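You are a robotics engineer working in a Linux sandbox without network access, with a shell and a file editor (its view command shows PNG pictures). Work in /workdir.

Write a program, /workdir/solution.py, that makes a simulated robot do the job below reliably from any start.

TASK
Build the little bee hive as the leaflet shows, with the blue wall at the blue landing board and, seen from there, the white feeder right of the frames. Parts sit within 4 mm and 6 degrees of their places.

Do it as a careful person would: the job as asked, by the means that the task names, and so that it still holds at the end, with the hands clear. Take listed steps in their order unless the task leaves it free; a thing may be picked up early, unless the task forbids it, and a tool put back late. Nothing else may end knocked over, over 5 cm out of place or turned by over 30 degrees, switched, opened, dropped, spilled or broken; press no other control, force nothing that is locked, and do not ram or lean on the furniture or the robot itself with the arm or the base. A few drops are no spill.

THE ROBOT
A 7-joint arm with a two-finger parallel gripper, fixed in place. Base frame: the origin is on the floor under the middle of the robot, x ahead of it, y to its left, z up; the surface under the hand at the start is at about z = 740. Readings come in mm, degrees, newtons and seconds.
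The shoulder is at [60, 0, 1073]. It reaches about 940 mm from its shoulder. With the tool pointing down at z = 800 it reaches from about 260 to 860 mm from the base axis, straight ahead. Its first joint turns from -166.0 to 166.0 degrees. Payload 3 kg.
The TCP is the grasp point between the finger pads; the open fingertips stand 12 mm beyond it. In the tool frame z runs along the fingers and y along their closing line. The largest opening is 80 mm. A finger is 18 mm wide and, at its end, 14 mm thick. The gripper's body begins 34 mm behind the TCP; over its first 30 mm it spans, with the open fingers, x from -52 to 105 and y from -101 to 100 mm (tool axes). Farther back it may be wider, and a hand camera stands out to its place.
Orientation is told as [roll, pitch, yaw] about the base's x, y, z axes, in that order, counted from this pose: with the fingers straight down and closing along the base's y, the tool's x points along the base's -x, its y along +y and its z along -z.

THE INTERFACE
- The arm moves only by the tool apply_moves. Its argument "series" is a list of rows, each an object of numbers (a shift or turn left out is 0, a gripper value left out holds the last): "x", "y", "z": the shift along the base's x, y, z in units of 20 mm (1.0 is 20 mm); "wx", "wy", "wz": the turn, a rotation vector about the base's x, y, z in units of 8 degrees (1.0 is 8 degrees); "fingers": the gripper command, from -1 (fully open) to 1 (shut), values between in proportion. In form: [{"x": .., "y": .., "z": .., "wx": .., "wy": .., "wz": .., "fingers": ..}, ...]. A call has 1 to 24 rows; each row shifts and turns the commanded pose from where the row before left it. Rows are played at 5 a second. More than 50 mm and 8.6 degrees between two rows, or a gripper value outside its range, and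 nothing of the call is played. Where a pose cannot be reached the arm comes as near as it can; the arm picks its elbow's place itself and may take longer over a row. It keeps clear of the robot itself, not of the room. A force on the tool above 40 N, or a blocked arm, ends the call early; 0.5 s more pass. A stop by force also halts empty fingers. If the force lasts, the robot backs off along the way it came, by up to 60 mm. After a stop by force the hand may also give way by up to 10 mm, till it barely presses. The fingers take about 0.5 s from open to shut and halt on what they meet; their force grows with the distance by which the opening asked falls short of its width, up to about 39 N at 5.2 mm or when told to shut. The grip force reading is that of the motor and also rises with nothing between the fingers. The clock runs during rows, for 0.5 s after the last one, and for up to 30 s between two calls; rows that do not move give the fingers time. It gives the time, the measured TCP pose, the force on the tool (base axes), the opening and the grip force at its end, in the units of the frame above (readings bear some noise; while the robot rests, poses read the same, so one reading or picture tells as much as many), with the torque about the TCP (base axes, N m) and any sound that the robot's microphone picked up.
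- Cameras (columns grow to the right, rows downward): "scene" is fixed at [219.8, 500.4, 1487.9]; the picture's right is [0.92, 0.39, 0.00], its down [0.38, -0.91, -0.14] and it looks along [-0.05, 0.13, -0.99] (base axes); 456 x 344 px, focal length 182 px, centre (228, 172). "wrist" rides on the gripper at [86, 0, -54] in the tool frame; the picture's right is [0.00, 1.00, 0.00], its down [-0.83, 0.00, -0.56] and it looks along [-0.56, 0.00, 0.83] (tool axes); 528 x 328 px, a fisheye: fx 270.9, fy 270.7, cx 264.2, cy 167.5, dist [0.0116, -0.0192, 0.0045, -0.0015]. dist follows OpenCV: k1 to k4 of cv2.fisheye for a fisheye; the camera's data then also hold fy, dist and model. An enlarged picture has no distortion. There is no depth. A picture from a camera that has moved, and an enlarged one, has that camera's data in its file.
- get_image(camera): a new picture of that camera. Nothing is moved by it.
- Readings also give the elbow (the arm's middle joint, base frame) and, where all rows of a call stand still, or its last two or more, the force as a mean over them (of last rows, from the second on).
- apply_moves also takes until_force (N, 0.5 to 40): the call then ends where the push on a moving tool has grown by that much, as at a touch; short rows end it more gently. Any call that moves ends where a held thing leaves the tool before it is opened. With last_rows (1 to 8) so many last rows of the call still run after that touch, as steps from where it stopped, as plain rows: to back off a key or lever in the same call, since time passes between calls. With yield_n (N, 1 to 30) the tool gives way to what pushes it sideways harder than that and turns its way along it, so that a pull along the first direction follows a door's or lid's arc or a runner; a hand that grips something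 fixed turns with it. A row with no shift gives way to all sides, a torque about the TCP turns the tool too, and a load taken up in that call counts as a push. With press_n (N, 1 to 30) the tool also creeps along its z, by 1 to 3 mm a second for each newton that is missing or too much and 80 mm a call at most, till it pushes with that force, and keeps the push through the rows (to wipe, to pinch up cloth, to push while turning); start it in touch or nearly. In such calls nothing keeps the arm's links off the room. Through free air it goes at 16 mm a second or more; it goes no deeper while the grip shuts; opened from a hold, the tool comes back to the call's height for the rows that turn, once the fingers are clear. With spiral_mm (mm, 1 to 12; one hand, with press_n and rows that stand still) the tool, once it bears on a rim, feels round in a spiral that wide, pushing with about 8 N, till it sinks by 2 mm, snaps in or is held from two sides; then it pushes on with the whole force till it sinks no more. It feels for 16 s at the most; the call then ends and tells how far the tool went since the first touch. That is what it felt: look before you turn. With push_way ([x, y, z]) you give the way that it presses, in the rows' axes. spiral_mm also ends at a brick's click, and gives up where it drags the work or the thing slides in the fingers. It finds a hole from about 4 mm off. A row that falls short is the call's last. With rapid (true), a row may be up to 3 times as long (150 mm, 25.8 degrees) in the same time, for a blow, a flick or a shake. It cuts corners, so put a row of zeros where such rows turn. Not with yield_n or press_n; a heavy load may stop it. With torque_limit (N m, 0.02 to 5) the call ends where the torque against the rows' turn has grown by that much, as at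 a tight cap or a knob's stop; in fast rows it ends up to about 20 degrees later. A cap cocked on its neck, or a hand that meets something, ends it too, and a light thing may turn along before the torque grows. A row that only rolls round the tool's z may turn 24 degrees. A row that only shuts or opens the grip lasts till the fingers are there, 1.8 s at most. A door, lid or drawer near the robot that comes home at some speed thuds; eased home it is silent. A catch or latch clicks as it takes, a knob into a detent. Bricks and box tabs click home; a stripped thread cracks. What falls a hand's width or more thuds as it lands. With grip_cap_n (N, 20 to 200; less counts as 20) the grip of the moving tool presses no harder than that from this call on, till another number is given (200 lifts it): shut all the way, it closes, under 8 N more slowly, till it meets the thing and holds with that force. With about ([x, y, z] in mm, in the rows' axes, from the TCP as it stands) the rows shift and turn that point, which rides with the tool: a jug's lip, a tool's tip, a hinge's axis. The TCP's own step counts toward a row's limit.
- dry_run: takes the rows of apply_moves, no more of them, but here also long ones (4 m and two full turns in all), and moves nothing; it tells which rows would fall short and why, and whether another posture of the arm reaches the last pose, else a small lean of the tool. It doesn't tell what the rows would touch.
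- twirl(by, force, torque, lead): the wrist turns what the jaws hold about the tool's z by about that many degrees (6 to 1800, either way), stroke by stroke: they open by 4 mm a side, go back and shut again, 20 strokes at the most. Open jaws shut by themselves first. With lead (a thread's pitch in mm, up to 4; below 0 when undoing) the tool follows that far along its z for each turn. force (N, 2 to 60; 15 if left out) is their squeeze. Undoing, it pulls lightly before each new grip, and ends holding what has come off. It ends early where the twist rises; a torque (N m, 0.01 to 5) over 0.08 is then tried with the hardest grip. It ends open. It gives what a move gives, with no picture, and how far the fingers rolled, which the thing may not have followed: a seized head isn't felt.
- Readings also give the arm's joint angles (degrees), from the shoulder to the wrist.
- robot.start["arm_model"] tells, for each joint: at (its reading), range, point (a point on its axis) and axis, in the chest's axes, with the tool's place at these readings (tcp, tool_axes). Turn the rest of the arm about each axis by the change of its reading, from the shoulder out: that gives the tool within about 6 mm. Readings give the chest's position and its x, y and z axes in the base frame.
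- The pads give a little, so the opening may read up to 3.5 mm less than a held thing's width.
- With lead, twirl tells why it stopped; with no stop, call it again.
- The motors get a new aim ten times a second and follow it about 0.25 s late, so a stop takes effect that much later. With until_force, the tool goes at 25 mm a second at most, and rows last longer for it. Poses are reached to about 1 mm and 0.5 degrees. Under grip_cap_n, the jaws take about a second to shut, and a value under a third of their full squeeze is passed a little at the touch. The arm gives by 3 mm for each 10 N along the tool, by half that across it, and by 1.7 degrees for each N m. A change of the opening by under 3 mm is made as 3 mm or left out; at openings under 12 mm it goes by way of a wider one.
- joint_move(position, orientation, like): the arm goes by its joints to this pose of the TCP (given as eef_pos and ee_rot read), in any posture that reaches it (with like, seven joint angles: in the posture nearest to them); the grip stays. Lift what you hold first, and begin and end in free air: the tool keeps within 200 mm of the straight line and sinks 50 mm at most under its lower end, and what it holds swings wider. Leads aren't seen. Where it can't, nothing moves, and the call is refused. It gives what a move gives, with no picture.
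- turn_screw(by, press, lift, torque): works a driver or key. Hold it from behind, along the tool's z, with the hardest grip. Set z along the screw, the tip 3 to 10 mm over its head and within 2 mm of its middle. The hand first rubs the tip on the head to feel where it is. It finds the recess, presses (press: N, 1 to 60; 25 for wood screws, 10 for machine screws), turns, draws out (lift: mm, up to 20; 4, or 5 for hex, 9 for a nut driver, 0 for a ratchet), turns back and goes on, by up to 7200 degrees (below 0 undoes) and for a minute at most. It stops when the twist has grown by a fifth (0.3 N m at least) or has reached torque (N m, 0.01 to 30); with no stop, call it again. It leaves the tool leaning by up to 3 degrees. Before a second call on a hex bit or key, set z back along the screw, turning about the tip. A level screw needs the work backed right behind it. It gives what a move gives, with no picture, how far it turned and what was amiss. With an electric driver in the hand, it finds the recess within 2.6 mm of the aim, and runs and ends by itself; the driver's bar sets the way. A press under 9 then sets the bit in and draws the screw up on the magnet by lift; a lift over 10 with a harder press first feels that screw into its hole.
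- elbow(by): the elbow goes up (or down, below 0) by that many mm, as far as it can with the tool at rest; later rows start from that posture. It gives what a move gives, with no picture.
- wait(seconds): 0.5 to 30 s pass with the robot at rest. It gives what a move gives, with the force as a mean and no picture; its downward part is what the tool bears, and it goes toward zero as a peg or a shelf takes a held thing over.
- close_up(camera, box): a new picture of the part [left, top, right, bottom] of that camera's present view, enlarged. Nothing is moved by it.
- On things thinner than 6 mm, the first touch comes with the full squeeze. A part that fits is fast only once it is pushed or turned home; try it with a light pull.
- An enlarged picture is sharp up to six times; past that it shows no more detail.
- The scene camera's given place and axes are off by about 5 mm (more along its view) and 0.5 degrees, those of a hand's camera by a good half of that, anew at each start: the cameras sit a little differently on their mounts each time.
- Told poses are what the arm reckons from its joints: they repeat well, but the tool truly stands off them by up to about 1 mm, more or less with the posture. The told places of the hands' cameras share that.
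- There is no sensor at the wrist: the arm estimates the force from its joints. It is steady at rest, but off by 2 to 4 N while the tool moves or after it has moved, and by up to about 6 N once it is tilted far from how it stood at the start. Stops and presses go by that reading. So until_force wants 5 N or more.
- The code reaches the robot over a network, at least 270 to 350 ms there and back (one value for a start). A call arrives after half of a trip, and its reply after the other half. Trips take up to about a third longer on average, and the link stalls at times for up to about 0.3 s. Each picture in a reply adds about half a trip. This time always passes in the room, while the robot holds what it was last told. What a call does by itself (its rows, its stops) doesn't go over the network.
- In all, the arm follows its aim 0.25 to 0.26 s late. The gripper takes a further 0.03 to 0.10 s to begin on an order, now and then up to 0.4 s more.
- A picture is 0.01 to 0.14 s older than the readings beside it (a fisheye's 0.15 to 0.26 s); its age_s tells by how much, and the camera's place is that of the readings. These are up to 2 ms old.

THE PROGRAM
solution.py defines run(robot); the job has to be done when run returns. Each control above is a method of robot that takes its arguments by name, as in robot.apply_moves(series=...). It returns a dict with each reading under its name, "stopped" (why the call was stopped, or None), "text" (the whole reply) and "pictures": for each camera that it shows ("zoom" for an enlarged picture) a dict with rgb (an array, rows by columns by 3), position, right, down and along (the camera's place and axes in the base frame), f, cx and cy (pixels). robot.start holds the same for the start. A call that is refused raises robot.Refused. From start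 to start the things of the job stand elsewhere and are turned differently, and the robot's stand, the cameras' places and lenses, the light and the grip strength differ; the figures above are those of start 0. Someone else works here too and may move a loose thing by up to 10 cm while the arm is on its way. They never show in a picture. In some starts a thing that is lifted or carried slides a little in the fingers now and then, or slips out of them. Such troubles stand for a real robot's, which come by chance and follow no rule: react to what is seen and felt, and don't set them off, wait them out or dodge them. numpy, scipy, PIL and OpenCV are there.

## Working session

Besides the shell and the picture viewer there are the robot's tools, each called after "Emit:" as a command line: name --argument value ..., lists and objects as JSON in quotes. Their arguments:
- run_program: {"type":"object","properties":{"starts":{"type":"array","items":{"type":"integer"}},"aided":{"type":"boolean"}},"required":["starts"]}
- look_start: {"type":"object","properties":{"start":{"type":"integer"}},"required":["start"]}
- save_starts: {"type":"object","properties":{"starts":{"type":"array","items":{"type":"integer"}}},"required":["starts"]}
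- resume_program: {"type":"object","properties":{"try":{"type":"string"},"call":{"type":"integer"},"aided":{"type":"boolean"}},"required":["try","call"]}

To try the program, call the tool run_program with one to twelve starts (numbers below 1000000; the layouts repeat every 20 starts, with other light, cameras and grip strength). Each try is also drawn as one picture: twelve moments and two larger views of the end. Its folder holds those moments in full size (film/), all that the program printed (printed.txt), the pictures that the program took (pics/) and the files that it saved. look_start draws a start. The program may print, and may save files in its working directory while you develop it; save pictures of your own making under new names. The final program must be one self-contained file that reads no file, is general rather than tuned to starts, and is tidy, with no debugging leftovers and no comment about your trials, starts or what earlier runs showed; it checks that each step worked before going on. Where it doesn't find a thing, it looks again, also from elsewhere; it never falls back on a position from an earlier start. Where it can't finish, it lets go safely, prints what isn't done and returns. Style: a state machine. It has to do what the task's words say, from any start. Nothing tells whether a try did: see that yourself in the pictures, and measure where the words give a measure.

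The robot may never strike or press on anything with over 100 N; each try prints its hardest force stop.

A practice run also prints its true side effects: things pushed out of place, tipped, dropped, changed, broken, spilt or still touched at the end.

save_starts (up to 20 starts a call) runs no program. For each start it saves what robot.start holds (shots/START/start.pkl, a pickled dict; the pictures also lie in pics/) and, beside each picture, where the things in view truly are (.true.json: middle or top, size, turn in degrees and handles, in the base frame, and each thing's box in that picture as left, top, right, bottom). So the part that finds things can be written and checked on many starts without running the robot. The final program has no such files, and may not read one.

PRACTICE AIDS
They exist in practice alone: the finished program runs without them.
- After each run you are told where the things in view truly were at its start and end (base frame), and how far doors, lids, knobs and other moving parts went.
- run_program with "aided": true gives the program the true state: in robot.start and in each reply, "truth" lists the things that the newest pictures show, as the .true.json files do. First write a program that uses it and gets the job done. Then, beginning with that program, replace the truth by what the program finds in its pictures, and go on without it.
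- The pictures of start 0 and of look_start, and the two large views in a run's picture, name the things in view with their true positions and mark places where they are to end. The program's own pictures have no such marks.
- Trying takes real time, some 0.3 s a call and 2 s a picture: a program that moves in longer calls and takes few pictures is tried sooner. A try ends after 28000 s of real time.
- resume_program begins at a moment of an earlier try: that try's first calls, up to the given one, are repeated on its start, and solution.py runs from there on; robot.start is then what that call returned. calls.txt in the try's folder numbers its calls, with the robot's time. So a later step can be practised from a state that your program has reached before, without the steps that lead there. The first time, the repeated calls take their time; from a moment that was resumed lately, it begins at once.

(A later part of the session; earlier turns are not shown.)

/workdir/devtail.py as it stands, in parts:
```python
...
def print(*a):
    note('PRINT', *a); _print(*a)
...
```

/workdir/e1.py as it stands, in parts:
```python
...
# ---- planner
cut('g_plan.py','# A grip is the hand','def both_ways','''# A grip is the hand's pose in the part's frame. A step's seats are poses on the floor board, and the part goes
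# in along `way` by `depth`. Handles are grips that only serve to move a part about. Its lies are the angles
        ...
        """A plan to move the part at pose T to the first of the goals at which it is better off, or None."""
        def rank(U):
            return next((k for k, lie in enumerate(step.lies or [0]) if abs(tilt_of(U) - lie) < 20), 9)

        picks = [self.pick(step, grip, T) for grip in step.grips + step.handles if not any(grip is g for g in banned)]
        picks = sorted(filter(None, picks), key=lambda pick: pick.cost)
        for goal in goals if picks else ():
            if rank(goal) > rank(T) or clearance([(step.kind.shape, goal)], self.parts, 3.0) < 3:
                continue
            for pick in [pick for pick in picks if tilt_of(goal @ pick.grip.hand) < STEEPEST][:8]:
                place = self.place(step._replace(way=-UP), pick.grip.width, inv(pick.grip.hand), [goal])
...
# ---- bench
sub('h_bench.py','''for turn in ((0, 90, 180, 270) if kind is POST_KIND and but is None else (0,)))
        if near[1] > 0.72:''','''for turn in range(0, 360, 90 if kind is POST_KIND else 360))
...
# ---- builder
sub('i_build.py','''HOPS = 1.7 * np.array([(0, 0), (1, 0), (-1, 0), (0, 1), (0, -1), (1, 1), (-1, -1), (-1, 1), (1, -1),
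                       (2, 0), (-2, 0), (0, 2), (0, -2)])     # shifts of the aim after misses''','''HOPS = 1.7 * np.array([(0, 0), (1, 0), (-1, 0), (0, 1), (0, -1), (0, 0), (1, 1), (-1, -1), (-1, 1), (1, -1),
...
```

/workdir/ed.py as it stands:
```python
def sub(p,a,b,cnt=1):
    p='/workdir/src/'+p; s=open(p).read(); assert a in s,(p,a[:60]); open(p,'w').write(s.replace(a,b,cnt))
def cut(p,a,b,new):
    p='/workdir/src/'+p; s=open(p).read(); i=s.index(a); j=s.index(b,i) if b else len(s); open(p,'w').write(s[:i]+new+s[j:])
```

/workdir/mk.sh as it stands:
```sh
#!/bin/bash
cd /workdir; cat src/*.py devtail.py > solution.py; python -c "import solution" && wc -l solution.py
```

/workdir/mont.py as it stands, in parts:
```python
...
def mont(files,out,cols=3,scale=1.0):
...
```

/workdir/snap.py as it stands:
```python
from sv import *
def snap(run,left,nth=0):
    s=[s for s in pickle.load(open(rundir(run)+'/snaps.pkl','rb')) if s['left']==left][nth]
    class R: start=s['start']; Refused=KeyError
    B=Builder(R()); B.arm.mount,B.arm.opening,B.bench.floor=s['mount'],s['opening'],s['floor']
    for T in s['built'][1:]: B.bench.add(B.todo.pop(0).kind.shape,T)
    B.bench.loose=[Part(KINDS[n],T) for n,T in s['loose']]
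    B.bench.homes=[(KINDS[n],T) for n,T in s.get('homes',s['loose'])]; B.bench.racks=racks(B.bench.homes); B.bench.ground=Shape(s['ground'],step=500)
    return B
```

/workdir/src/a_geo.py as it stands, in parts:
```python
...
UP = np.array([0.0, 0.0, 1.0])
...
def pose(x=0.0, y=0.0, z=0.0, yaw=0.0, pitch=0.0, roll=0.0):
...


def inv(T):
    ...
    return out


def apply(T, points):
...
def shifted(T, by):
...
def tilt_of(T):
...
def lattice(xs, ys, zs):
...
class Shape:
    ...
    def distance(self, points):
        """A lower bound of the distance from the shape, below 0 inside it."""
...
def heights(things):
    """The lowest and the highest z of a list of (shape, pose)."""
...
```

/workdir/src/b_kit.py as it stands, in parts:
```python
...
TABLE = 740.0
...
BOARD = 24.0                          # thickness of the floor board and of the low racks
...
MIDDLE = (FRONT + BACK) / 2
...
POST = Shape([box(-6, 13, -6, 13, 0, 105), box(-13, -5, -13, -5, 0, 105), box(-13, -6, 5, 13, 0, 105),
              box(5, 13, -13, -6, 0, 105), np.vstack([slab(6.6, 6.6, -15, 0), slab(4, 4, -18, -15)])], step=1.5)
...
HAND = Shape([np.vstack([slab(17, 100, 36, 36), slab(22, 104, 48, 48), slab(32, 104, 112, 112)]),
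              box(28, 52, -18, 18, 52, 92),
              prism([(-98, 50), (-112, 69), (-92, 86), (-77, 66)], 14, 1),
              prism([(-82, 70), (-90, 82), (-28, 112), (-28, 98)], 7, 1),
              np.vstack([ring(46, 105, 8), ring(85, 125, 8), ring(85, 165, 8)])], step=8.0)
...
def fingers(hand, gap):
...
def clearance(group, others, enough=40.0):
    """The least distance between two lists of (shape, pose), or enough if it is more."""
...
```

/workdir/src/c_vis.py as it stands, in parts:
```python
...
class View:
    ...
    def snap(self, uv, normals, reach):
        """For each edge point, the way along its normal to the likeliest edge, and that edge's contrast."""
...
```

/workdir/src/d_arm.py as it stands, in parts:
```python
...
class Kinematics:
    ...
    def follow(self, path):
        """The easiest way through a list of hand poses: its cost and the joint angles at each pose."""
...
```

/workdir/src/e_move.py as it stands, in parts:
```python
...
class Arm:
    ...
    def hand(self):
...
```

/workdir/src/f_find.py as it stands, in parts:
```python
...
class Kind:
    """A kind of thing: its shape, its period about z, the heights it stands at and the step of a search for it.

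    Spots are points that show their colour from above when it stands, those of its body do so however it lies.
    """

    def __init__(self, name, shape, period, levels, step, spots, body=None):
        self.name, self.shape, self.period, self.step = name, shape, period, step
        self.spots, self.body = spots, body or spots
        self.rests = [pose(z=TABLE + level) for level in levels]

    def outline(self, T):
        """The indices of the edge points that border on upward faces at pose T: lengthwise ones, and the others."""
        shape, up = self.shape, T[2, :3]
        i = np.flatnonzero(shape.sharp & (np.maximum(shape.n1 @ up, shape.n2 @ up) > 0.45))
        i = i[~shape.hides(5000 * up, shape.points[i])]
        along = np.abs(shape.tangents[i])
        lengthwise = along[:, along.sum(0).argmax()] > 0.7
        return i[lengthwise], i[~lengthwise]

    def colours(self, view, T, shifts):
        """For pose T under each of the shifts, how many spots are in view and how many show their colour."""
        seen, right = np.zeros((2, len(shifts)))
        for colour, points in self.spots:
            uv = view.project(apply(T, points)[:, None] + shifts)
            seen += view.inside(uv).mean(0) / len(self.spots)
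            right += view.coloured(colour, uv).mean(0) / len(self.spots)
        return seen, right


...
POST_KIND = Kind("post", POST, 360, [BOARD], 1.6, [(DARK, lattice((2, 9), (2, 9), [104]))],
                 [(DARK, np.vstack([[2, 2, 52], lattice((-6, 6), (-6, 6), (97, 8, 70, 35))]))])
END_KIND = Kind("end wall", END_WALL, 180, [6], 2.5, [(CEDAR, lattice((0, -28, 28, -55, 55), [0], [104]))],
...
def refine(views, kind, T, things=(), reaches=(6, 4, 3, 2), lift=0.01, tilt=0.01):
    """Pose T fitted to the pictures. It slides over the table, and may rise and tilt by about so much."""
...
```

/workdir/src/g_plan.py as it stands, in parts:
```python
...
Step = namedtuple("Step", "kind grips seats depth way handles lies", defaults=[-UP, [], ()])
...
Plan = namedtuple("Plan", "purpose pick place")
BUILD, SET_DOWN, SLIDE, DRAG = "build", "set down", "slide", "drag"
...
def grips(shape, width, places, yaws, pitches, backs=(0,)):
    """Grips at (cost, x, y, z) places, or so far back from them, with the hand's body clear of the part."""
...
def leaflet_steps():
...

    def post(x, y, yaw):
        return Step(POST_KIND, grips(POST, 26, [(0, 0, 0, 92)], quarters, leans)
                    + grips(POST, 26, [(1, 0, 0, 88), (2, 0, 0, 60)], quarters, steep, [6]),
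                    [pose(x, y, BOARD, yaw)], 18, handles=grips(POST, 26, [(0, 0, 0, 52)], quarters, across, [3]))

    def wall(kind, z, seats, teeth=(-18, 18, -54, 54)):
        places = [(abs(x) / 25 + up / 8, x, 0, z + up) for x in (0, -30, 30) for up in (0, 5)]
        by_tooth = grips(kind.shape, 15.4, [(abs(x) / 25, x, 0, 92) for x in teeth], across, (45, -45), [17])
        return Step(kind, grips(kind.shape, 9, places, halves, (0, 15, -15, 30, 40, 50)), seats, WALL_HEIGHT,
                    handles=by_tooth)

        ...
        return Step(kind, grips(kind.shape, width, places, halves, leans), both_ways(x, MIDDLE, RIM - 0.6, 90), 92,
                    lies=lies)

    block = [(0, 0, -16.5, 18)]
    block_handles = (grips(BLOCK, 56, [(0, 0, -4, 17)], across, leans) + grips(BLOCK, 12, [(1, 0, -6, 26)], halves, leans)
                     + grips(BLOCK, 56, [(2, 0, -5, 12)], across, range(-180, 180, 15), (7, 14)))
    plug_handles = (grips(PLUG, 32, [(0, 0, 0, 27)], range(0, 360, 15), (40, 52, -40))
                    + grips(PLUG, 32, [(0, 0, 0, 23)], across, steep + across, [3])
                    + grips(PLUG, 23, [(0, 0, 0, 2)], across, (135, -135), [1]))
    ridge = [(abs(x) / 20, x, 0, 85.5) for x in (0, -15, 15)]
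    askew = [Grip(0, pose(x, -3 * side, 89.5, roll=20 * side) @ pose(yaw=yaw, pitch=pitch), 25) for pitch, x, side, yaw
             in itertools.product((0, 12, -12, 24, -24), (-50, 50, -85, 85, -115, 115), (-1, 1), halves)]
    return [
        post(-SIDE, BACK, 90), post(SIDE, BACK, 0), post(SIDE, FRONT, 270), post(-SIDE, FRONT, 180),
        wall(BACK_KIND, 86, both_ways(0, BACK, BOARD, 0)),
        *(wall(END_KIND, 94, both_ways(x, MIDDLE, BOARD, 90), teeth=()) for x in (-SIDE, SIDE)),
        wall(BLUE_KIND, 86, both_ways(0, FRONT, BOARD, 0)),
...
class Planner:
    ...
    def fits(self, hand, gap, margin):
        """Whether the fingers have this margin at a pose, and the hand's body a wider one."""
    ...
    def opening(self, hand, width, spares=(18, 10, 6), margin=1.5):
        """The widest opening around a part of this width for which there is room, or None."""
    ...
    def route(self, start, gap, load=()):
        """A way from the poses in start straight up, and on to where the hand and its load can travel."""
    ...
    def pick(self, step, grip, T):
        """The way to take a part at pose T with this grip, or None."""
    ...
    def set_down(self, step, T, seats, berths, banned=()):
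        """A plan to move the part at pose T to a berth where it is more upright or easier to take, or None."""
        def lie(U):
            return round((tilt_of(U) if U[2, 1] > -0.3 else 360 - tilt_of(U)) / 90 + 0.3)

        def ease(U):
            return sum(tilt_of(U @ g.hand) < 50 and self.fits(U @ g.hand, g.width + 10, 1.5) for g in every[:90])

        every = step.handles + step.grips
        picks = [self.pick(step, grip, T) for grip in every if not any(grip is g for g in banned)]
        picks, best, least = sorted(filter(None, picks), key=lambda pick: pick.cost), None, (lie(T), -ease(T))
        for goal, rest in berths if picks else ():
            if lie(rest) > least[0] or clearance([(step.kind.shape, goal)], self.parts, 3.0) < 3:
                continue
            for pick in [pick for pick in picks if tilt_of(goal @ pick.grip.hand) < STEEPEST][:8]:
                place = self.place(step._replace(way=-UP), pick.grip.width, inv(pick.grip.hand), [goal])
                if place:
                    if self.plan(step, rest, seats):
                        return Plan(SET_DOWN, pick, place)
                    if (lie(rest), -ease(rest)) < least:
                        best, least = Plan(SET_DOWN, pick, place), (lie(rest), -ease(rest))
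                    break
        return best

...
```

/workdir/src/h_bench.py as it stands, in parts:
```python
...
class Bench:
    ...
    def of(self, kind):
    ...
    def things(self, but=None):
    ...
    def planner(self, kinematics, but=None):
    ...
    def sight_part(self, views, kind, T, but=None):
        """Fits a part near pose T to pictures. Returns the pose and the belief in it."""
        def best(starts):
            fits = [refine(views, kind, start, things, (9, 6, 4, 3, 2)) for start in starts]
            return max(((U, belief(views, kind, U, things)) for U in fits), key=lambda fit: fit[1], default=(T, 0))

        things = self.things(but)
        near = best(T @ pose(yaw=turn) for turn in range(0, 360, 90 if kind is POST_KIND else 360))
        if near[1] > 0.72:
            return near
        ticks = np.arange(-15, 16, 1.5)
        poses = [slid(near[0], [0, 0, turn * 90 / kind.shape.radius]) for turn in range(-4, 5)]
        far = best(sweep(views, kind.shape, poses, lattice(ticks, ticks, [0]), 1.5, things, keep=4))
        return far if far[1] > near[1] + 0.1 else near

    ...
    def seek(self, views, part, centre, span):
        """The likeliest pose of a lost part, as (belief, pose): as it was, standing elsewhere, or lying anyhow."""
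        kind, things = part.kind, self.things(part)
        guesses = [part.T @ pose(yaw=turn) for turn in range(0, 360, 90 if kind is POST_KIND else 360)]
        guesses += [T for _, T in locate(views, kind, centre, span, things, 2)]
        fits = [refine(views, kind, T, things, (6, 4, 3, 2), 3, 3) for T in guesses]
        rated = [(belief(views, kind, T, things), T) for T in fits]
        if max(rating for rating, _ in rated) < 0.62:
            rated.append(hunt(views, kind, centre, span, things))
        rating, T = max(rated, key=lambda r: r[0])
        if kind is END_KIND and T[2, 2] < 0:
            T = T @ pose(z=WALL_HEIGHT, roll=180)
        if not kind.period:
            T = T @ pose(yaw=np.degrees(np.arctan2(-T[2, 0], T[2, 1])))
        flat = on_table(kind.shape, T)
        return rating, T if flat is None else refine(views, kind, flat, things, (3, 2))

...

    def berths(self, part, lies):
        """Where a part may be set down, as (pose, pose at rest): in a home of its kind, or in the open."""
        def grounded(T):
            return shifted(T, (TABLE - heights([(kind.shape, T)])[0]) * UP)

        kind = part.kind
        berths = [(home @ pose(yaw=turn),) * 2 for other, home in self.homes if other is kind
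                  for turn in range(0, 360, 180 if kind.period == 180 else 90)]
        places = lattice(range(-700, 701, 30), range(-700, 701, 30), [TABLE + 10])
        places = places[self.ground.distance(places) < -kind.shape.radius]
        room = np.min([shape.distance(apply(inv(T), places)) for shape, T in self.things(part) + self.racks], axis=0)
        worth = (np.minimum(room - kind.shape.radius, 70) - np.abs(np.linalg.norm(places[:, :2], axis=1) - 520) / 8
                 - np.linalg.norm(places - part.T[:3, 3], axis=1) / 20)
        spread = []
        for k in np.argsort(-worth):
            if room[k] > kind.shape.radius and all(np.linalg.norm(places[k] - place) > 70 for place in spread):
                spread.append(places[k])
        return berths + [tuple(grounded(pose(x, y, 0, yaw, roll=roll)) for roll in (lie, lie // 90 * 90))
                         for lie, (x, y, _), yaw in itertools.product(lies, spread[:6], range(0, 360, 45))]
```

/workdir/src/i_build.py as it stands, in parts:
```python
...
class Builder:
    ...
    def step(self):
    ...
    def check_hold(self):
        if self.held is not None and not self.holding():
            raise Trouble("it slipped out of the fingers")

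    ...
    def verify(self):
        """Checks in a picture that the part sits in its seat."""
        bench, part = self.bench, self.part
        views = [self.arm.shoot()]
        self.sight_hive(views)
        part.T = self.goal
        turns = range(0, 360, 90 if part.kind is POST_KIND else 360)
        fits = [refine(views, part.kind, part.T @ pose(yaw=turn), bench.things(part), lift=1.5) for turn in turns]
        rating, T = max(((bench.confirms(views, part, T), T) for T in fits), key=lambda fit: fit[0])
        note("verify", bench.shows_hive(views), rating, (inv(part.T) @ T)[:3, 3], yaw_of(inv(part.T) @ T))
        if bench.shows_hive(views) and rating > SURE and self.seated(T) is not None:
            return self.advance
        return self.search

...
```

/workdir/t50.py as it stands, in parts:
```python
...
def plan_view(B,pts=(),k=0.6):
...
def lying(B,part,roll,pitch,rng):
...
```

View /workdir/pics/m.png

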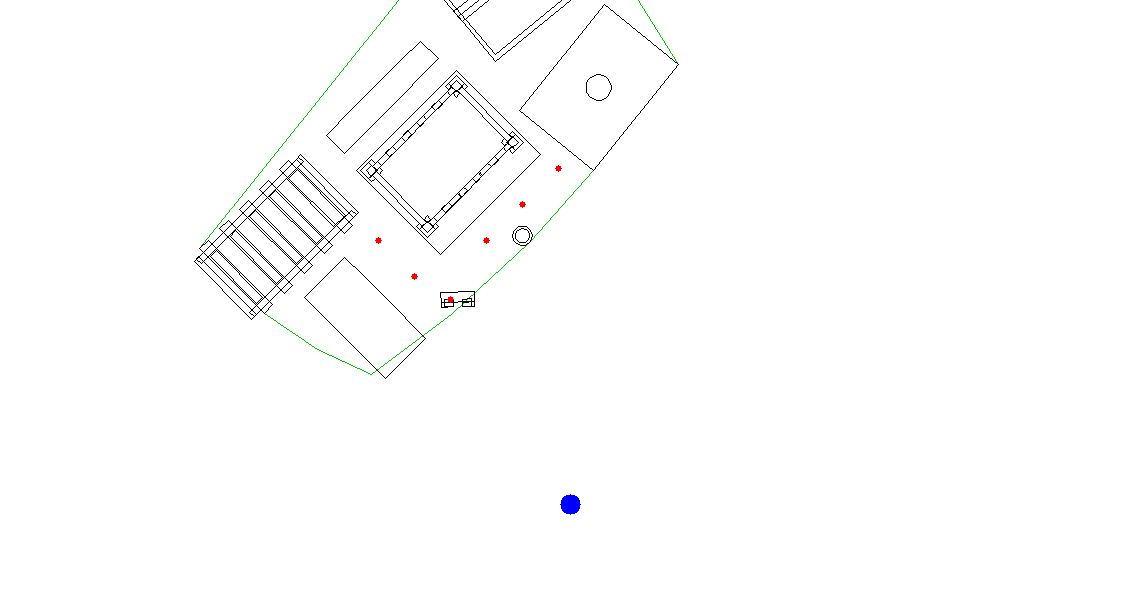

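```bash
cd /workdir && export OMP_NUM_THREADS=1 && python - <<'E'
from ed import *
cut('g_plan.py','        def ease(U):','        for goal, rest in berths','''        def rank(U):
            leans = [round(tilt_of(g.hand)) for g in every[:90]
                     if tilt_of(U @ g.hand) < 50 and self.fits(U @ g.hand, g.width + 10, 1.5)]
            return lie(U), min(leans, default=180), -len(leans)

        every = step.handles + step.grips
        picks = [self.pick(step, grip, T) for grip in every if not any(grip is g for g in banned)]
        picks, best, least = sorted(filter(None, picks), key=lambda pick: pick.cost), None, rank(T)
''')
sub('g_plan.py','''                    if (lie(rest), -ease(rest)) < least:
                        best, least = Plan(SET_DOWN, pick, place), (lie(rest), -ease(rest))
''','''                    if rank(rest) < least:
                        best, least = Plan(SET_DOWN, pick, place), rank(rest)
''')
E
sed -i '/^def lying/,+4d' t52.py
(python t52.py 9 90 0 "range(51,57)" > o1.txt; python t52.py 2 90 0 "range(51,57)" >> o1.txt) &  (python t52.py 17 90 0 "range(51,57)" > o2.txt;  python t52.py 13 90 0 "range(51,57)" >> o2.txt; python t52.py 2 180 0 "range(51,57)" >> o2.txt); wait; cat o1.txt o2.txt
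```

```text
51 entrance block [389. 186.] set down[w56 t0>0 [440. 260.] lie90 4s] set down[w56 t30>35 [440. 260.] lie25 4s] slide[w12 t15>15 [440. 260.] lie0 1s] build[w56 t30>30 [589. 163.] lie0 0s]
52 entrance block [315. 455.] set down[w56 t0>0 [290. 440.] lie90 5s] set down[w56 t15>50 [200. 440.] lie25 5s] slide[w12 t0>0 [200. 440.] lie0 1s] build[w56 t30>30 [327. 550.] lie0 0s]
53 entrance block [ 300. -287.] set down[w56 t15>20 [ 290. -580.] lie125 3s] set down[w56 t30>35 [ 290. -580.] lie25 3s] slide[w12 t15>15 [ 290. -580.] lie0 1s] build[w56 t30>30 [ 398. -439.] lie0 0s]
54 entrance block [121. 368.] set down[w56 t45>20 [170. 380.] lie25 3s] slide[w12 t15>15 [170. 380.] lie0 1s] build[w56 t30>30 [290. 480.] lie0 0s]
55 entrance block [ 265. -283.] set down[w56 t45>20 [ 260. -250.] lie25 2s] build[w56 t30>30 [ 379. -416.] lie0 0s]
56 entrance block [152. 391.] drag[w0 t0>0 [182. 387.] lie90 1s] set down[w56 t15>50 [530. 410.] lie25 4s] slide[w12 t0>0 [530. 410.] lie0 1s] build[w56 t30>30 [356. 477.] lie0 0s]
51 plug [495.  67.] set down[w32 t0>0 [680. -40.] lie90 4s] set down[w32 t33>57 [507.  79.] lie0 0s] build[w32 t0>0 [639. 215.] lie0 0s]
52 plug [426. 403.] set down[w32 t0>0 [470. 410.] lie90 5s] set down[w32 t33>57 [442. 399.] lie0 0s] build[w32 t0>0 [328. 621.] lie0 0s]
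53 plug [ 292. -429.] set down[w23 t45>45 [ 290. -670.] lie90 2s] drag[w0 t0>0 [ 290. -590.] lie90 5s] set down[w32 t33>57 [ 290. -413.] lie0 1s] build[w32 t0>0 [ 470. -436.] lie0 0s]
54 plug [426. 629.] NONE 1s
55 plug [ 293. -384.] set down[w23 t45>45 [ 290. -640.] lie90 2s] drag[w0 t0>0 [ 290. -610.] lie90 5s] set down[w32 t33>57 [ 277. -325.] lie0 0s] build[w32 t0>0 [ 452. -421.] lie0 0s]
56 plug [233. 370.] set down[w32 t33>57 [250. 364.] lie0 0s] build[w32 t0>0 [358. 544.] lie0 0s]
51 post [658. 413.] NONE 1s
52 post [219. 798.] NONE 1s
53 post [ 631. -309.] NONE 0s
54 post [203. 742.] NONE 1s
55 post [ 634. -394.] NONE 1s
56 post [276. 736.] NONE 1s
51 notched wall [290. 393.] set down[w15 t45>45 [387. 358.] lie0 0s] build[w9 t0>0 [686. 260.] lie0 0s]
52 notched wall [127. 428.] set down[w15 t45>45 [ 21. 526.] lie0 1s] build[w9 t15>15 [328. 687.] lie0 0s]
53 notched wall [386. -70.] set down[w15 t45>45 [ 377. -170.] lie0 1s] build[w9 t0>0 [ 535. -436.] lie0 0s]
51 plug [495.  67.] NONE 1s
52 plug [426. 403.] NONE 1s
53 plug [ 292. -429.] NONE 1s
54 plug [426. 629.] NONE 0s
55 plug [ 293. -384.] NONE 1s
56 plug [233. 370.] set down[w23 t45>20 [650. 410.] lie115 2s] set down[w32 t33>57 [250. 364.] lie0 0s] build[w32 t0>0 [358. 544.] lie0 0s]
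```

```bash
cd /workdir && for d in runs/01[5-9]* runs/020*; do [ -f $d/notes.txt ] && grep -A12 "slipped out" $d/notes.txt | grep "slipped\|dropped\|seek" | cut -c1-90 | sed "s|^|$(basename $d) |"; done | sed 's/it slipped out of the fingers//' | head -80
```

```text
(no output)
```

```bash
cd /workdir && export OMP_NUM_THREADS=1 && python - <<'E'
from t50 import *
for r in (51,53):
    B=snap(f'020_start{r}',17,0); part=B.bench.of(POST_KIND)[0]; part.T=lying(B,part,90,0,np.random.default_rng(r)); st=B.step
    P=B.bench.planner(B.kinematics,part)
    if r==51: cv2.imwrite('pics/m.png',plan_view(B,[g[:3,3] for g,_ in B.bench.berths(part,B.step.lies)]))
    for g in st.grips+st.handles:
        h=part.T@g.hand
        if tilt_of(h)<60: 
            o=P.opening(h,g.width); r=o and P.route([h],o,[(POST,inv(g.hand))])
            print(g.width,g.hand[:3,3].round(),round(tilt_of(h)),h[:3,3].round(),o,r and round(r.cost,1), round(clearance(fingers(h,g.width+6),P.things,5),1), round(clearance([(HAND,h)],P.things,10),1))
E
```

```text
26 [ 0.  3. 93.] 55 [702. 495. 756.] None None 2.2 -22.7
26 [ 0.  3. 93.] 55 [702. 495. 756.] None None 2.2 3.7
26 [ 0.  4. 92.] 45 [701. 494. 757.] None None 2.4 -16.7
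26 [ 0.  4. 92.] 45 [701. 494. 757.] 44 None 2.4 10
26 [ 0.  5. 91.] 33 [701. 494. 758.] 44 None 3.1 6.6
26 [ 0.  5. 91.] 33 [701. 494. 758.] 44 None 3.1 10
26 [ 0.  4. 64.] 45 [688. 470. 757.] None None 2.4 -16.7
26 [ 0.  4. 64.] 45 [688. 470. 757.] 44 None 2.4 10
26 [ 0.  5. 63.] 33 [688. 469. 758.] 44 None 3.1 6.6
26 [ 0.  5. 63.] 33 [688. 469. 758.] 44 None 3.1 10
26 [ 0.  3. 52.] 0 [683. 459. 756.] None None 4.0 -18.9
26 [ 0.  3. 52.] 0 [683. 459. 756.] None None 4.0 -18.9
26 [ 0.  3. 93.] 55 [ 671. -393.  756.] None None 2.2 -22.7
26 [ 0.  3. 93.] 55 [ 671. -393.  756.] None None 2.2 -13.5
26 [ 0.  4. 92.] 45 [ 671. -392.  757.] None None 2.4 -16.7
26 [ 0.  4. 92.] 45 [ 671. -392.  757.] None None 2.4 -13.5
26 [ 0.  5. 91.] 33 [ 671. -391.  758.] None None 3.1 -13.5
26 [ 0.  5. 91.] 33 [ 671. -391.  758.] None None 3.1 -13.5
26 [ 0.  4. 64.] 45 [ 659. -367.  757.] None None 2.4 -18.6
26 [ 0.  4. 64.] 45 [ 659. -367.  757.] None None 2.4 -18.6
26 [ 0.  5. 63.] 33 [ 658. -366.  758.] None None 3.1 -24.4
26 [ 0.  5. 63.] 33 [ 658. -366.  758.] None None 3.1 -24.4
26 [ 0.  3. 52.] 0 [ 653. -356.  756.] None None 4.0 -15.8
26 [ 0.  3. 52.] 0 [ 653. -356.  756.] None None 4.0 -15.8
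```

View /workdir/pics/m.png

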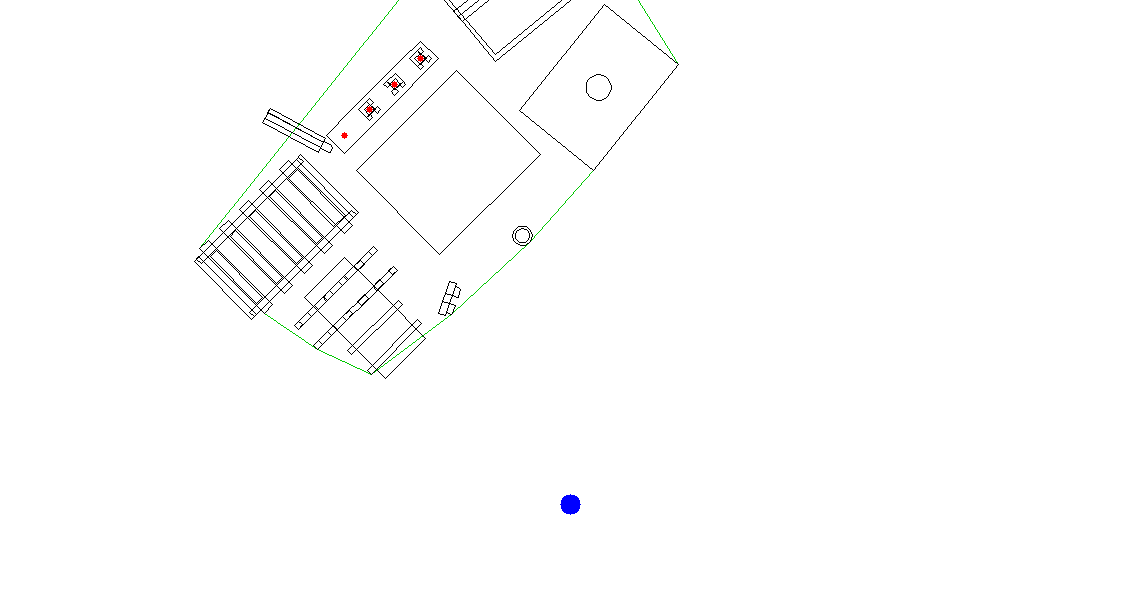

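```bash
cd /workdir && for d in runs/0*; do [ -f $d/notes.txt ] && grep -h "dropped from" -B3 -A25 $d/notes.txt | grep "PRINT\|dropped\|seek" | cut -c1-100 | sed "s|^|$(basename $d) |"; done | sed 's/PRINT//; s/_start/:/' | head -90
```

```text
011:13 305  post: the arm was stopped: stopped in row 3: the held thing left the tool; the commanded p
011:13 305 dropped from [591.9,-480.32,894.7] rest [592.95,-480.34,764.]
011:2 981  frame: the arm was stopped: stopped in row 5: the held thing left the tool; the commanded 
011:2 981 dropped from [108.51,653.3,919.8] rest [106.78,654.07,841.4]
011:2 1010  frame: it has moved
014:25 332  post: the arm found no way there
014:25 332 dropped from [410.28,491.08,945.5] rest [319.94,643.22,764.]
014:25 348 seek 0.8 [416.94,490.22,781.9] -31.61 19.
018:41 268  post: the arm was stopped: the held thing left the tool; the commanded pose is now the mea
018:41 268 dropped from [530.44,-325.6,950.3] rest [592.12,-269.33,764.]
018:41 283 seek 0.82 [533.23,-322.39,758.02] -48.74 0.31
019:45 399  notched wall: the arm was stopped: stopped in row 4: the held thing left the tool; the com
019:45 399 dropped from [69.45,425.35,838.61] rest [69.81,425.15,746.]
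019:45 416 seek 0.7 [71.63,424.57,747.3] -179.94 6.9
019:45 947  frame: the arm was stopped: stopped in row 4: the held thing left the tool; the commanded 
019:45 947 dropped from [107.71,602.71,860.91] rest [107.46,602.8,841.4]
019:45 963 seek 0.84 [108.28,601.77,841.4] 90.15 1.09
019:48 247  post: the arm was stopped: stopped in row 4: the held thing left the tool; the commanded p
019:48 247 dropped from [593.,-320.04,858.11] rest [593.2,-320.84,764.]
019:48 261 seek 0.84 [593.71,-320.13,763.13] 0.62 0.34
020:49 622  entrance block: the arm was stopped: stopped in row 4: the held thing left the tool; the c
020:49 622 dropped from [276.39,-280.46,848.59] rest [274.85,-280.05,740.]
020:49 642 seek 0.92 [271.12,-203.68,763.46] -152.4 179.64
020:49 642  entrance block: there is no way to move it
020:49 642  entrance block: there is no way to move it
020:49 642  entrance block: there is no way to move it
020:49 642  entrance block: there is no way to move it
020:49 642  entrance block: there is no way to move it
020:49 662  Not done: entrance block, frame, frame, frame, frame, feeder, crown board, plug, roof
020:56 881  frame: the arm was stopped: stopped in row 3: the held thing left the tool; the commanded 
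020:56 881 dropped from [60.48,652.7,926.08] rest [60.94,652.2,841.4]
020:56 896 seek 0.86 [62.99,653.3,841.25] 90.86 0.96
020:58 890  frame: the arm was stopped: stopped in row 4: the held thing left the tool; the commanded 
020:58 890 dropped from [107.47,653.12,861.17] rest [107.02,652.75,841.4]
020:58 910 seek 0.84 [122.58,652.54,840.83] 92.14 0.09
020:58 910  frame: there is no way to move it
020:58 910  frame: there is no way to move it
020:58 910  frame: there is no way to move it
020:58 910  frame: there is no way to move it
020:58 910  frame: there is no way to move it
020:58 914  Not done: frame, feeder, crown board, plug, roof
020:59 426  end wall: the arm was stopped: stopped in row 1: the held thing left the tool; the command
020:59 426 dropped from [19.2,380.29,771.2] rest [19.35,380.61,746.]
020:59 444 seek 0.68 [18.44,380.03,746.52] 179.96 5.89
020:59 733  entrance block: the arm was stopped: stopped in row 4: the held thing left the tool; the c
020:59 733 dropped from [206.59,307.35,759.89] rest [206.64,307.63,739.52]
020:59 751 seek 0.87 [208.52,306.16,739.77] -134.65 0.59
020:59 781  entrance block: the arm fell short
020:59 800 seek 0.85 [207.4,306.24,739.55] -104.37 0.53
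```

```bash
cd /workdir && export OMP_NUM_THREADS=1 && python - <<'E'
from ed import *
cut('g_plan.py','    def post(x, y, yaw):','    def wall(kind','''    post_grips = (grips(POST, 26, [(0, 0, 0, 92)], quarters, leans)
                  + grips(POST, 26, [(1, 0, 0, 88), (2, 0, 0, 60)], quarters, steep, [6]))
    post_handles = grips(POST, 26, [(0, 0, 0, 52), (2, 0, 0, 20), (2, 0, 0, 88)], quarters, across + (115, -115), [3])

    def post(x, y, yaw):
        return Step(POST_KIND, post_grips, [pose(x, y, BOARD, yaw)], 18, handles=post_handles, lies=[90])

''')
sub('g_plan.py','across, (135, -135), [1])','across, (135, -135, 150, -150), [1])')
sub('g_plan.py','for g in every[:90]','for g in every[:150]')
cut('h_bench.py','    def berths(self',None,'''    def berths(self, part, lies):
        """Where a part may be set down, as (pose, pose at rest): in a home of its kind, or in the open."""
        def laid(place, yaw, roll):
            T = pose(yaw=yaw, roll=roll)
            return shifted(T, place - [*apply(T, kind.shape.centre)[:2], heights([(kind.shape, T)])[0]])

        kind = part.kind
        berths = [(home @ pose(yaw=turn),) * 2 for other, home in self.homes if other is kind
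                  for turn in range(0, 360, 180 if kind.period == 180 else 90)]
        places = lattice(range(-700, 701, 30), range(-700, 701, 30), [TABLE])
        places = places[self.ground.distance(places) < -kind.shape.radius]
        room = np.min([shape.distance(apply(inv(T), places + 5 * UP)) for shape, T in self.things(part) + self.racks], 0)
        worth = (np.minimum(room - kind.shape.radius, 70) - np.abs(np.linalg.norm(places[:, :2], axis=1) - 520) / 8
                 - np.linalg.norm(places - part.T[:3, 3], axis=1) / 20)
        spread = [apply(self.floor, [0, MIDDLE, BOARD])] if kind is POST_KIND else []
        for k in np.argsort(-worth):
            if room[k] > kind.shape.radius and all(np.linalg.norm(places[k] - place) > 70 for place in spread):
                spread.append(places[k])
        return berths + [(laid(place, yaw, lie), laid(place, yaw, lie // 90 * 90))
                         for lie, place, yaw in itertools.product(lies, spread[:6], range(0, 360, 45))]
''')
E
(python t52.py 17 90 0 "range(49,61)" > o1.txt) &  (python t52.py 15 90 0 "range(49,61)" > o2.txt); wait; cat o1.txt o2.txt
```

```text
49 post [ 652. -244.] NONE 1s
50 post [431. 575.] drag[w0 t0>0 [420. 586.] lie90 1s] drag[w0 t0>0 [431. 575.] lie90 1s] drag[w0 t0>0 [420. 586.] lie90 1s] drag[w0 t0>0 [431. 575.] lie90 2s] drag[w0 t0>0 [420. 586.] lie90 2s]
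51 post [658. 413.] NONE 1s
52 post [219. 798.] NONE 1s
53 post [ 631. -309.] NONE 1s
54 post [203. 742.] NONE 1s
55 post [ 634. -394.] NONE 1s
56 post [276. 736.] NONE 1s
57 post [693. 441.] NONE 1s
58 post [434. 755.] NONE 1s
59 post [227. 692.] NONE 2s
60 post [299. 762.] NONE 2s
49 post [ 652. -244.] set down[w26 t33>57 [ 594. -321.] lie0 1s] build[w26 t15>15 [ 482. -247.] lie0 0s]
50 post [431. 575.] NONE 1s
51 post [870. 257.] NONE 3s
52 post [399. 798.] NONE 2s
53 post [ 631. -309.] drag[w0 t0>0 [ 626. -323.] lie90 3s] drag[w0 t25>25 [ 642. -276.] lie90 2s] drag[w0 t25>25 [ 637. -290.] lie90 1s] drag[w0 t25>25 [ 642. -276.] lie90 1s] drag[w0 t25>25 [ 637. -290.] lie90 1s]
54 post [365. 683.] drag[w0 t0>0 [373. 670.] lie90 1s] NONE 4s
55 post [ 634. -334.] drag[w0 t25>25 [ 647. -361.] lie90 1s] drag[w0 t0>0 [ 695. -377.] lie90 4s] drag[w0 t0>0 [ 685. -405.] lie90 3s] slide[w26 t0>0 [ 640. -483.] lie90 2s] build[w26 t33>57 [ 378. -516.] lie0 0s]
56 post [396. 736.] NONE 1s
57 post [616. 520.] drag[w0 t0>0 [643. 507.] lie90 2s] drag[w0 t0>0 [629. 502.] lie90 2s] drag[w0 t0>0 [635. 516.] lie90 1s] drag[w0 t0>0 [621. 510.] lie90 1s] drag[w0 t0>0 [627. 524.] lie90 1s]
58 post [434. 755.] NONE 1s
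59 post [407. 692.] NONE 2s
60 post [359. 762.] NONE 2s
```

```bash
cd /workdir && export OMP_NUM_THREADS=1 && cat > t53.py <<'E'
from t50 import *
ims=[]
for r,left in ((50,17),(57,15),(56,15),(59,15),(60,15),(52,15)):
    B=snap(f'020_start{r}',left,0); part=B.bench.of(POST_KIND)[0]; part.T=lying(B,part,90,0,np.random.default_rng(r)); st=B.step
    P=B.bench.planner(B.kinematics,part)
    im=plan_view(B,[apply(g,POST.centre) for g,_ in B.bench.berths(part,B.step.lies)],0.6); ims.append(im[0:560,0:620].copy()); cv2.putText(ims[-1],str(r),(10,30),0,1,(0,0,0))
    print(r)
    for g in st.grips+st.handles:
        h=part.T@g.hand
        if tilt_of(h)<60: 
            o=P.opening(h,g.width); rt=o and P.route([h],o,[(POST,inv(g.hand))])
            if o: print('  ',g.hand[:3,3].round(),round(tilt_of(h)),h[:3,3].round(),o,rt and round(rt.cost,1), round(B.kinematics.follow([h])[0],1))
mont(ims,'pics/m.png',3,0.7)
E
python t53.py
```

```text
50
   [ 0.  3. 52.] 0 [483. 573. 756.] 44 0.0 0.0
57
   [ 0.  4. 92.] 45 [700. 481. 757.] 44 None inf
   [ 0.  5. 91.] 33 [699. 482. 758.] 44 None inf
   [ 0.  5. 91.] 33 [699. 482. 758.] 44 None inf
   [ 0.  4. 64.] 45 [674. 493. 757.] 44 None inf
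   [ 0.  5. 63.] 33 [673. 493. 758.] 44 None inf
   [ 0.  5. 63.] 33 [673. 493. 758.] 44 None inf
   [ 0.  3. 52.] 0 [663. 498. 756.] 44 0.0 0.0
   [ 0.  3. 20.] 0 [634. 511. 756.] 44 0.0 0.0
   [ 0.  3. 88.] 0 [696. 483. 756.] 44 4.7 4.6
   [ 0.  3. 88.] 0 [696. 483. 756.] 44 4.8 4.6
56
   [ 0.  4. 92.] 45 [347. 814. 757.] 44 None inf
   [ 0.  5. 91.] 33 [347. 813. 758.] 44 None inf
   [ 0.  5. 91.] 33 [347. 813. 758.] 44 None inf
   [ 0.  4. 64.] 45 [362. 790. 757.] 44 None inf
   [ 0.  5. 63.] 33 [362. 790. 758.] 44 None inf
   [ 0.  5. 63.] 33 [362. 790. 758.] 44 None inf
   [ 0.  3. 52.] 0 [368. 780. 756.] 44 None inf
   [ 0.  3. 88.] 0 [349. 811. 756.] 44 None inf
   [ 0.  3. 88.] 0 [349. 811. 756.] 44 None inf
59
   [ 0.  4. 92.] 45 [402. 784. 757.] 44 None inf
   [ 0.  5. 91.] 33 [402. 783. 758.] 44 None inf
   [ 0.  5. 91.] 33 [402. 783. 758.] 44 None inf
   [ 0.  4. 64.] 45 [404. 756. 757.] 44 None inf
   [ 0.  5. 63.] 33 [404. 755. 758.] 44 None inf
   [ 0.  5. 63.] 33 [404. 755. 758.] 44 None inf
   [ 0.  3. 52.] 0 [404. 744. 756.] 44 None inf
   [ 0.  3. 52.] 0 [404. 744. 756.] 44 None inf
   [ 0.  3. 20.] 0 [406. 712. 756.] 44 1.8 1.7
   [ 0.  3. 20.] 0 [406. 712. 756.] 44 0.1 0.0
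   [ 0.  3. 88.] 0 [402. 780. 756.] 44 None inf
   [ 0.  3. 88.] 0 [402. 780. 756.] 44 None inf
60
   [ 0.  4. 92.] 45 [398. 845. 757.] 44 None inf
   [ 0.  5. 91.] 33 [398. 844. 758.] 44 None inf
   [ 0.  5. 91.] 33 [398. 844. 758.] 44 None inf
   [ 0.  4. 64.] 45 [386. 820. 757.] 44 None inf
   [ 0.  5. 63.] 33 [386. 819. 758.] 44 None inf
   [ 0.  5. 63.] 33 [386. 819. 758.] 44 None inf
   [ 0.  3. 52.] 0 [381. 809. 756.] 44 None inf
   [ 0.  3. 52.] 0 [381. 809. 756.] 44 None inf
   [ 0.  3. 20.] 0 [367. 780. 756.] 44 None inf
   [ 0.  3. 20.] 0 [367. 780. 756.] 44 None inf
   [ 0.  3. 88.] 0 [396. 841. 756.] 44 None inf
   [ 0.  3. 88.] 0 [396. 841. 756.] 44 None inf
52
   [ 0.  4. 92.] 45 [380. 889. 757.] 44 None inf
   [ 0.  5. 91.] 33 [380. 888. 758.] 44 None inf
   [ 0.  5. 91.] 33 [380. 888. 758.] 44 None inf
   [ 0.  4. 64.] 45 [386. 861. 757.] 44 None inf
   [ 0.  5. 63.] 33 [386. 860. 758.] 44 None inf
   [ 0.  5. 63.] 33 [386. 860. 758.] 44 None inf
   [ 0.  3. 52.] 0 [388. 849. 756.] 44 None inf
   [ 0.  3. 52.] 0 [388. 849. 756.] 44 None inf
   [ 0.  3. 20.] 0 [395. 818. 756.] 44 None inf
   [ 0.  3. 20.] 0 [395. 818. 756.] 44 None inf
   [ 0.  3. 88.] 0 [381. 885. 756.] 44 None inf
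   [ 0.  3. 88.] 0 [381. 885. 756.] 44 None inf
```

View /workdir/pics/m.png

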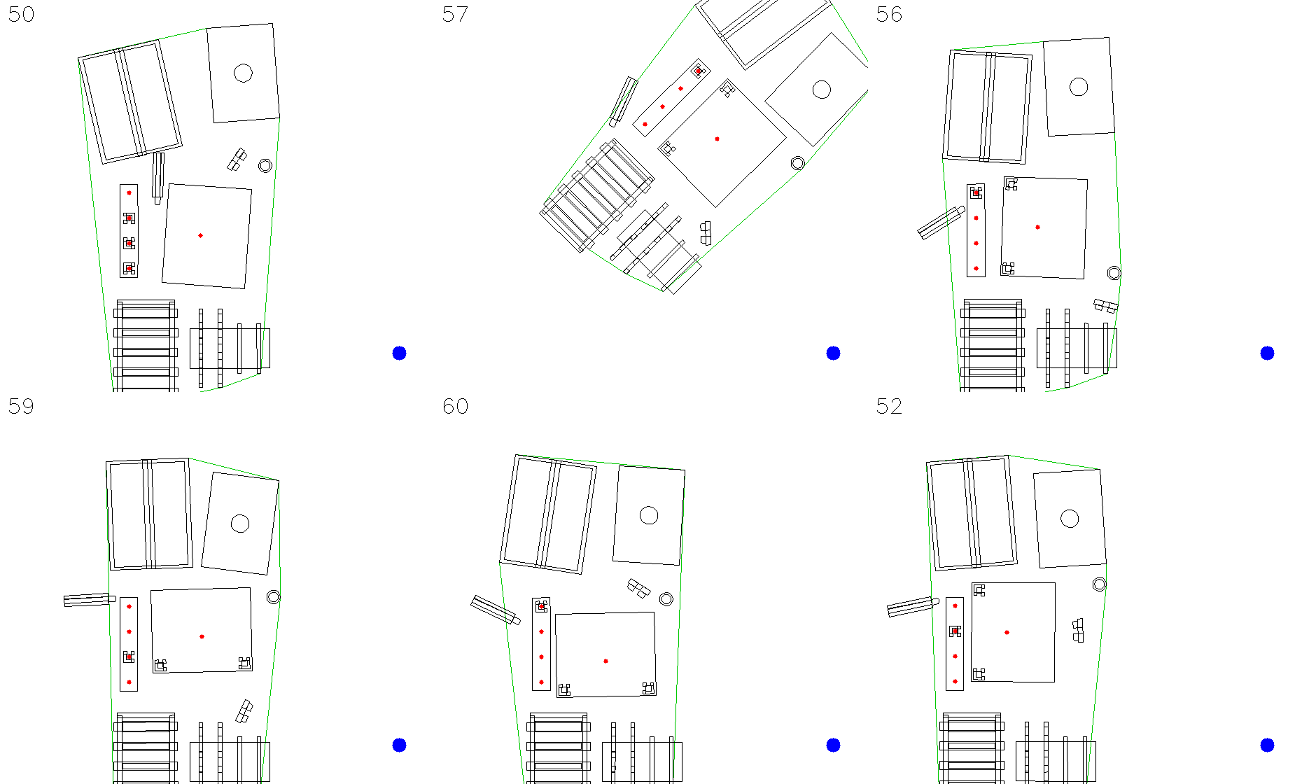

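```bash
cd /workdir && export OMP_NUM_THREADS=1 && python - <<'E'
from ed import *
sub('g_plan.py','clearance([(step.kind.shape, goal)], self.parts, 3.0) < 3','clearance([(step.kind.shape, shifted(goal, 4 * UP))], self.parts, 3.0) < 3')
cut('h_bench.py','        def laid(place, yaw, roll):','        kind = part.kind\n        berths','''        def laid(place, yaw, roll, face):
            T = pose(yaw=yaw, roll=roll) @ pose(yaw=face)
            return shifted(T, place - [*apply(T, kind.shape.centre)[:2], heights([(kind.shape, T)])[0]])

''')
cut('h_bench.py','        return berths + [(laid',None,'''        return berths + [(laid(place, yaw, lie, face), laid(place, yaw, lie // 90 * 90, face)) for lie, place, yaw, face
                         in itertools.product(lies, spread[:6], range(0, 360, 45), kind.twists)]
''')
sub('f_find.py','''    Spots are points that show their colour from above when it stands, those of its body do so however it lies.
    """

    def __init__(self, name, shape, period, levels, step, spots, body=None):
        self.name, self.shape, self.period, self.step = name, shape, period, step
''','''    Spots are points that show their colour from above when it stands, those of its body do so however it lies.
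    Twists are turns about z after which it looks much the same.
    """

    def __init__(self, name, shape, period, levels, step, spots, body=None, twists=(0,)):
        self.name, self.shape, self.period, self.step, self.twists = name, shape, period, step, twists
''')
sub('f_find.py','(97, 8, 70, 35))]))])','(97, 8, 70, 35))]))], (0, 90, 180, 270))')
sub('h_bench.py','for turn in range(0, 360, 90 if kind is POST_KIND else 360))','for turn in kind.twists)')
sub('h_bench.py','for turn in range(0, 360, 90 if kind is POST_KIND else 360)]','for turn in kind.twists]')
sub('i_build.py','''        turns = range(0, 360, 90 if part.kind is POST_KIND else 360)
        fits = [refine(views, part.kind, part.T @ pose(yaw=turn), bench.things(part), lift=1.5) for turn in turns]
''','''        fits = [refine(views, part.kind, part.T @ pose(yaw=turn), bench.things(part), lift=1.5)
                for turn in part.kind.twists]
''')
E
(python t52.py 17 90 0 "range(49,61)" > o1.txt) &  (python t52.py 15 90 0 "range(49,61)" > o2.txt); wait; cat o1.txt o2.txt | grep -v "] NONE\|\.\] NONE"
```

```text
50 post [431. 575.] set down[w26 t0>0 [339. 516.] lie90 2s] build[w26 t45>45 [244. 546.] lie0 0s]
59 post [227. 692.] set down[w26 t0>0 [317. 513.] lie90 1s] build[w26 t45>45 [254. 368.] lie0 1s]
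49 post [ 652. -244.] set down[w26 t33>57 [ 594. -321.] lie0 1s] build[w26 t15>15 [ 482. -247.] lie0 0s]
53 post [ 631. -309.] set down[w26 t0>0 [ 512. -437.] lie90 2s] build[w26 t55>35 [ 406. -539.] lie0 0s]
54 post [365. 683.] drag[w0 t0>0 [373. 670.] lie90 0s] set down[w26 t0>0 [287. 594.] lie90 3s] build[w26 t45>45 [390. 489.] lie0 0s]
55 post [ 634. -334.] drag[w0 t25>25 [ 647. -361.] lie90 1s] set down[w26 t0>0 [ 480. -389.] lie90 3s] build[w26 t45>45 [ 378. -516.] lie0 0s]
57 post [616. 520.] set down[w26 t0>0 [569. 319.] lie90 1s] build[w26 t45>45 [593. 158.] lie0 0s]
```

```bash
cd /workdir && ./mk.sh
```

```text
2091 solution.py
```

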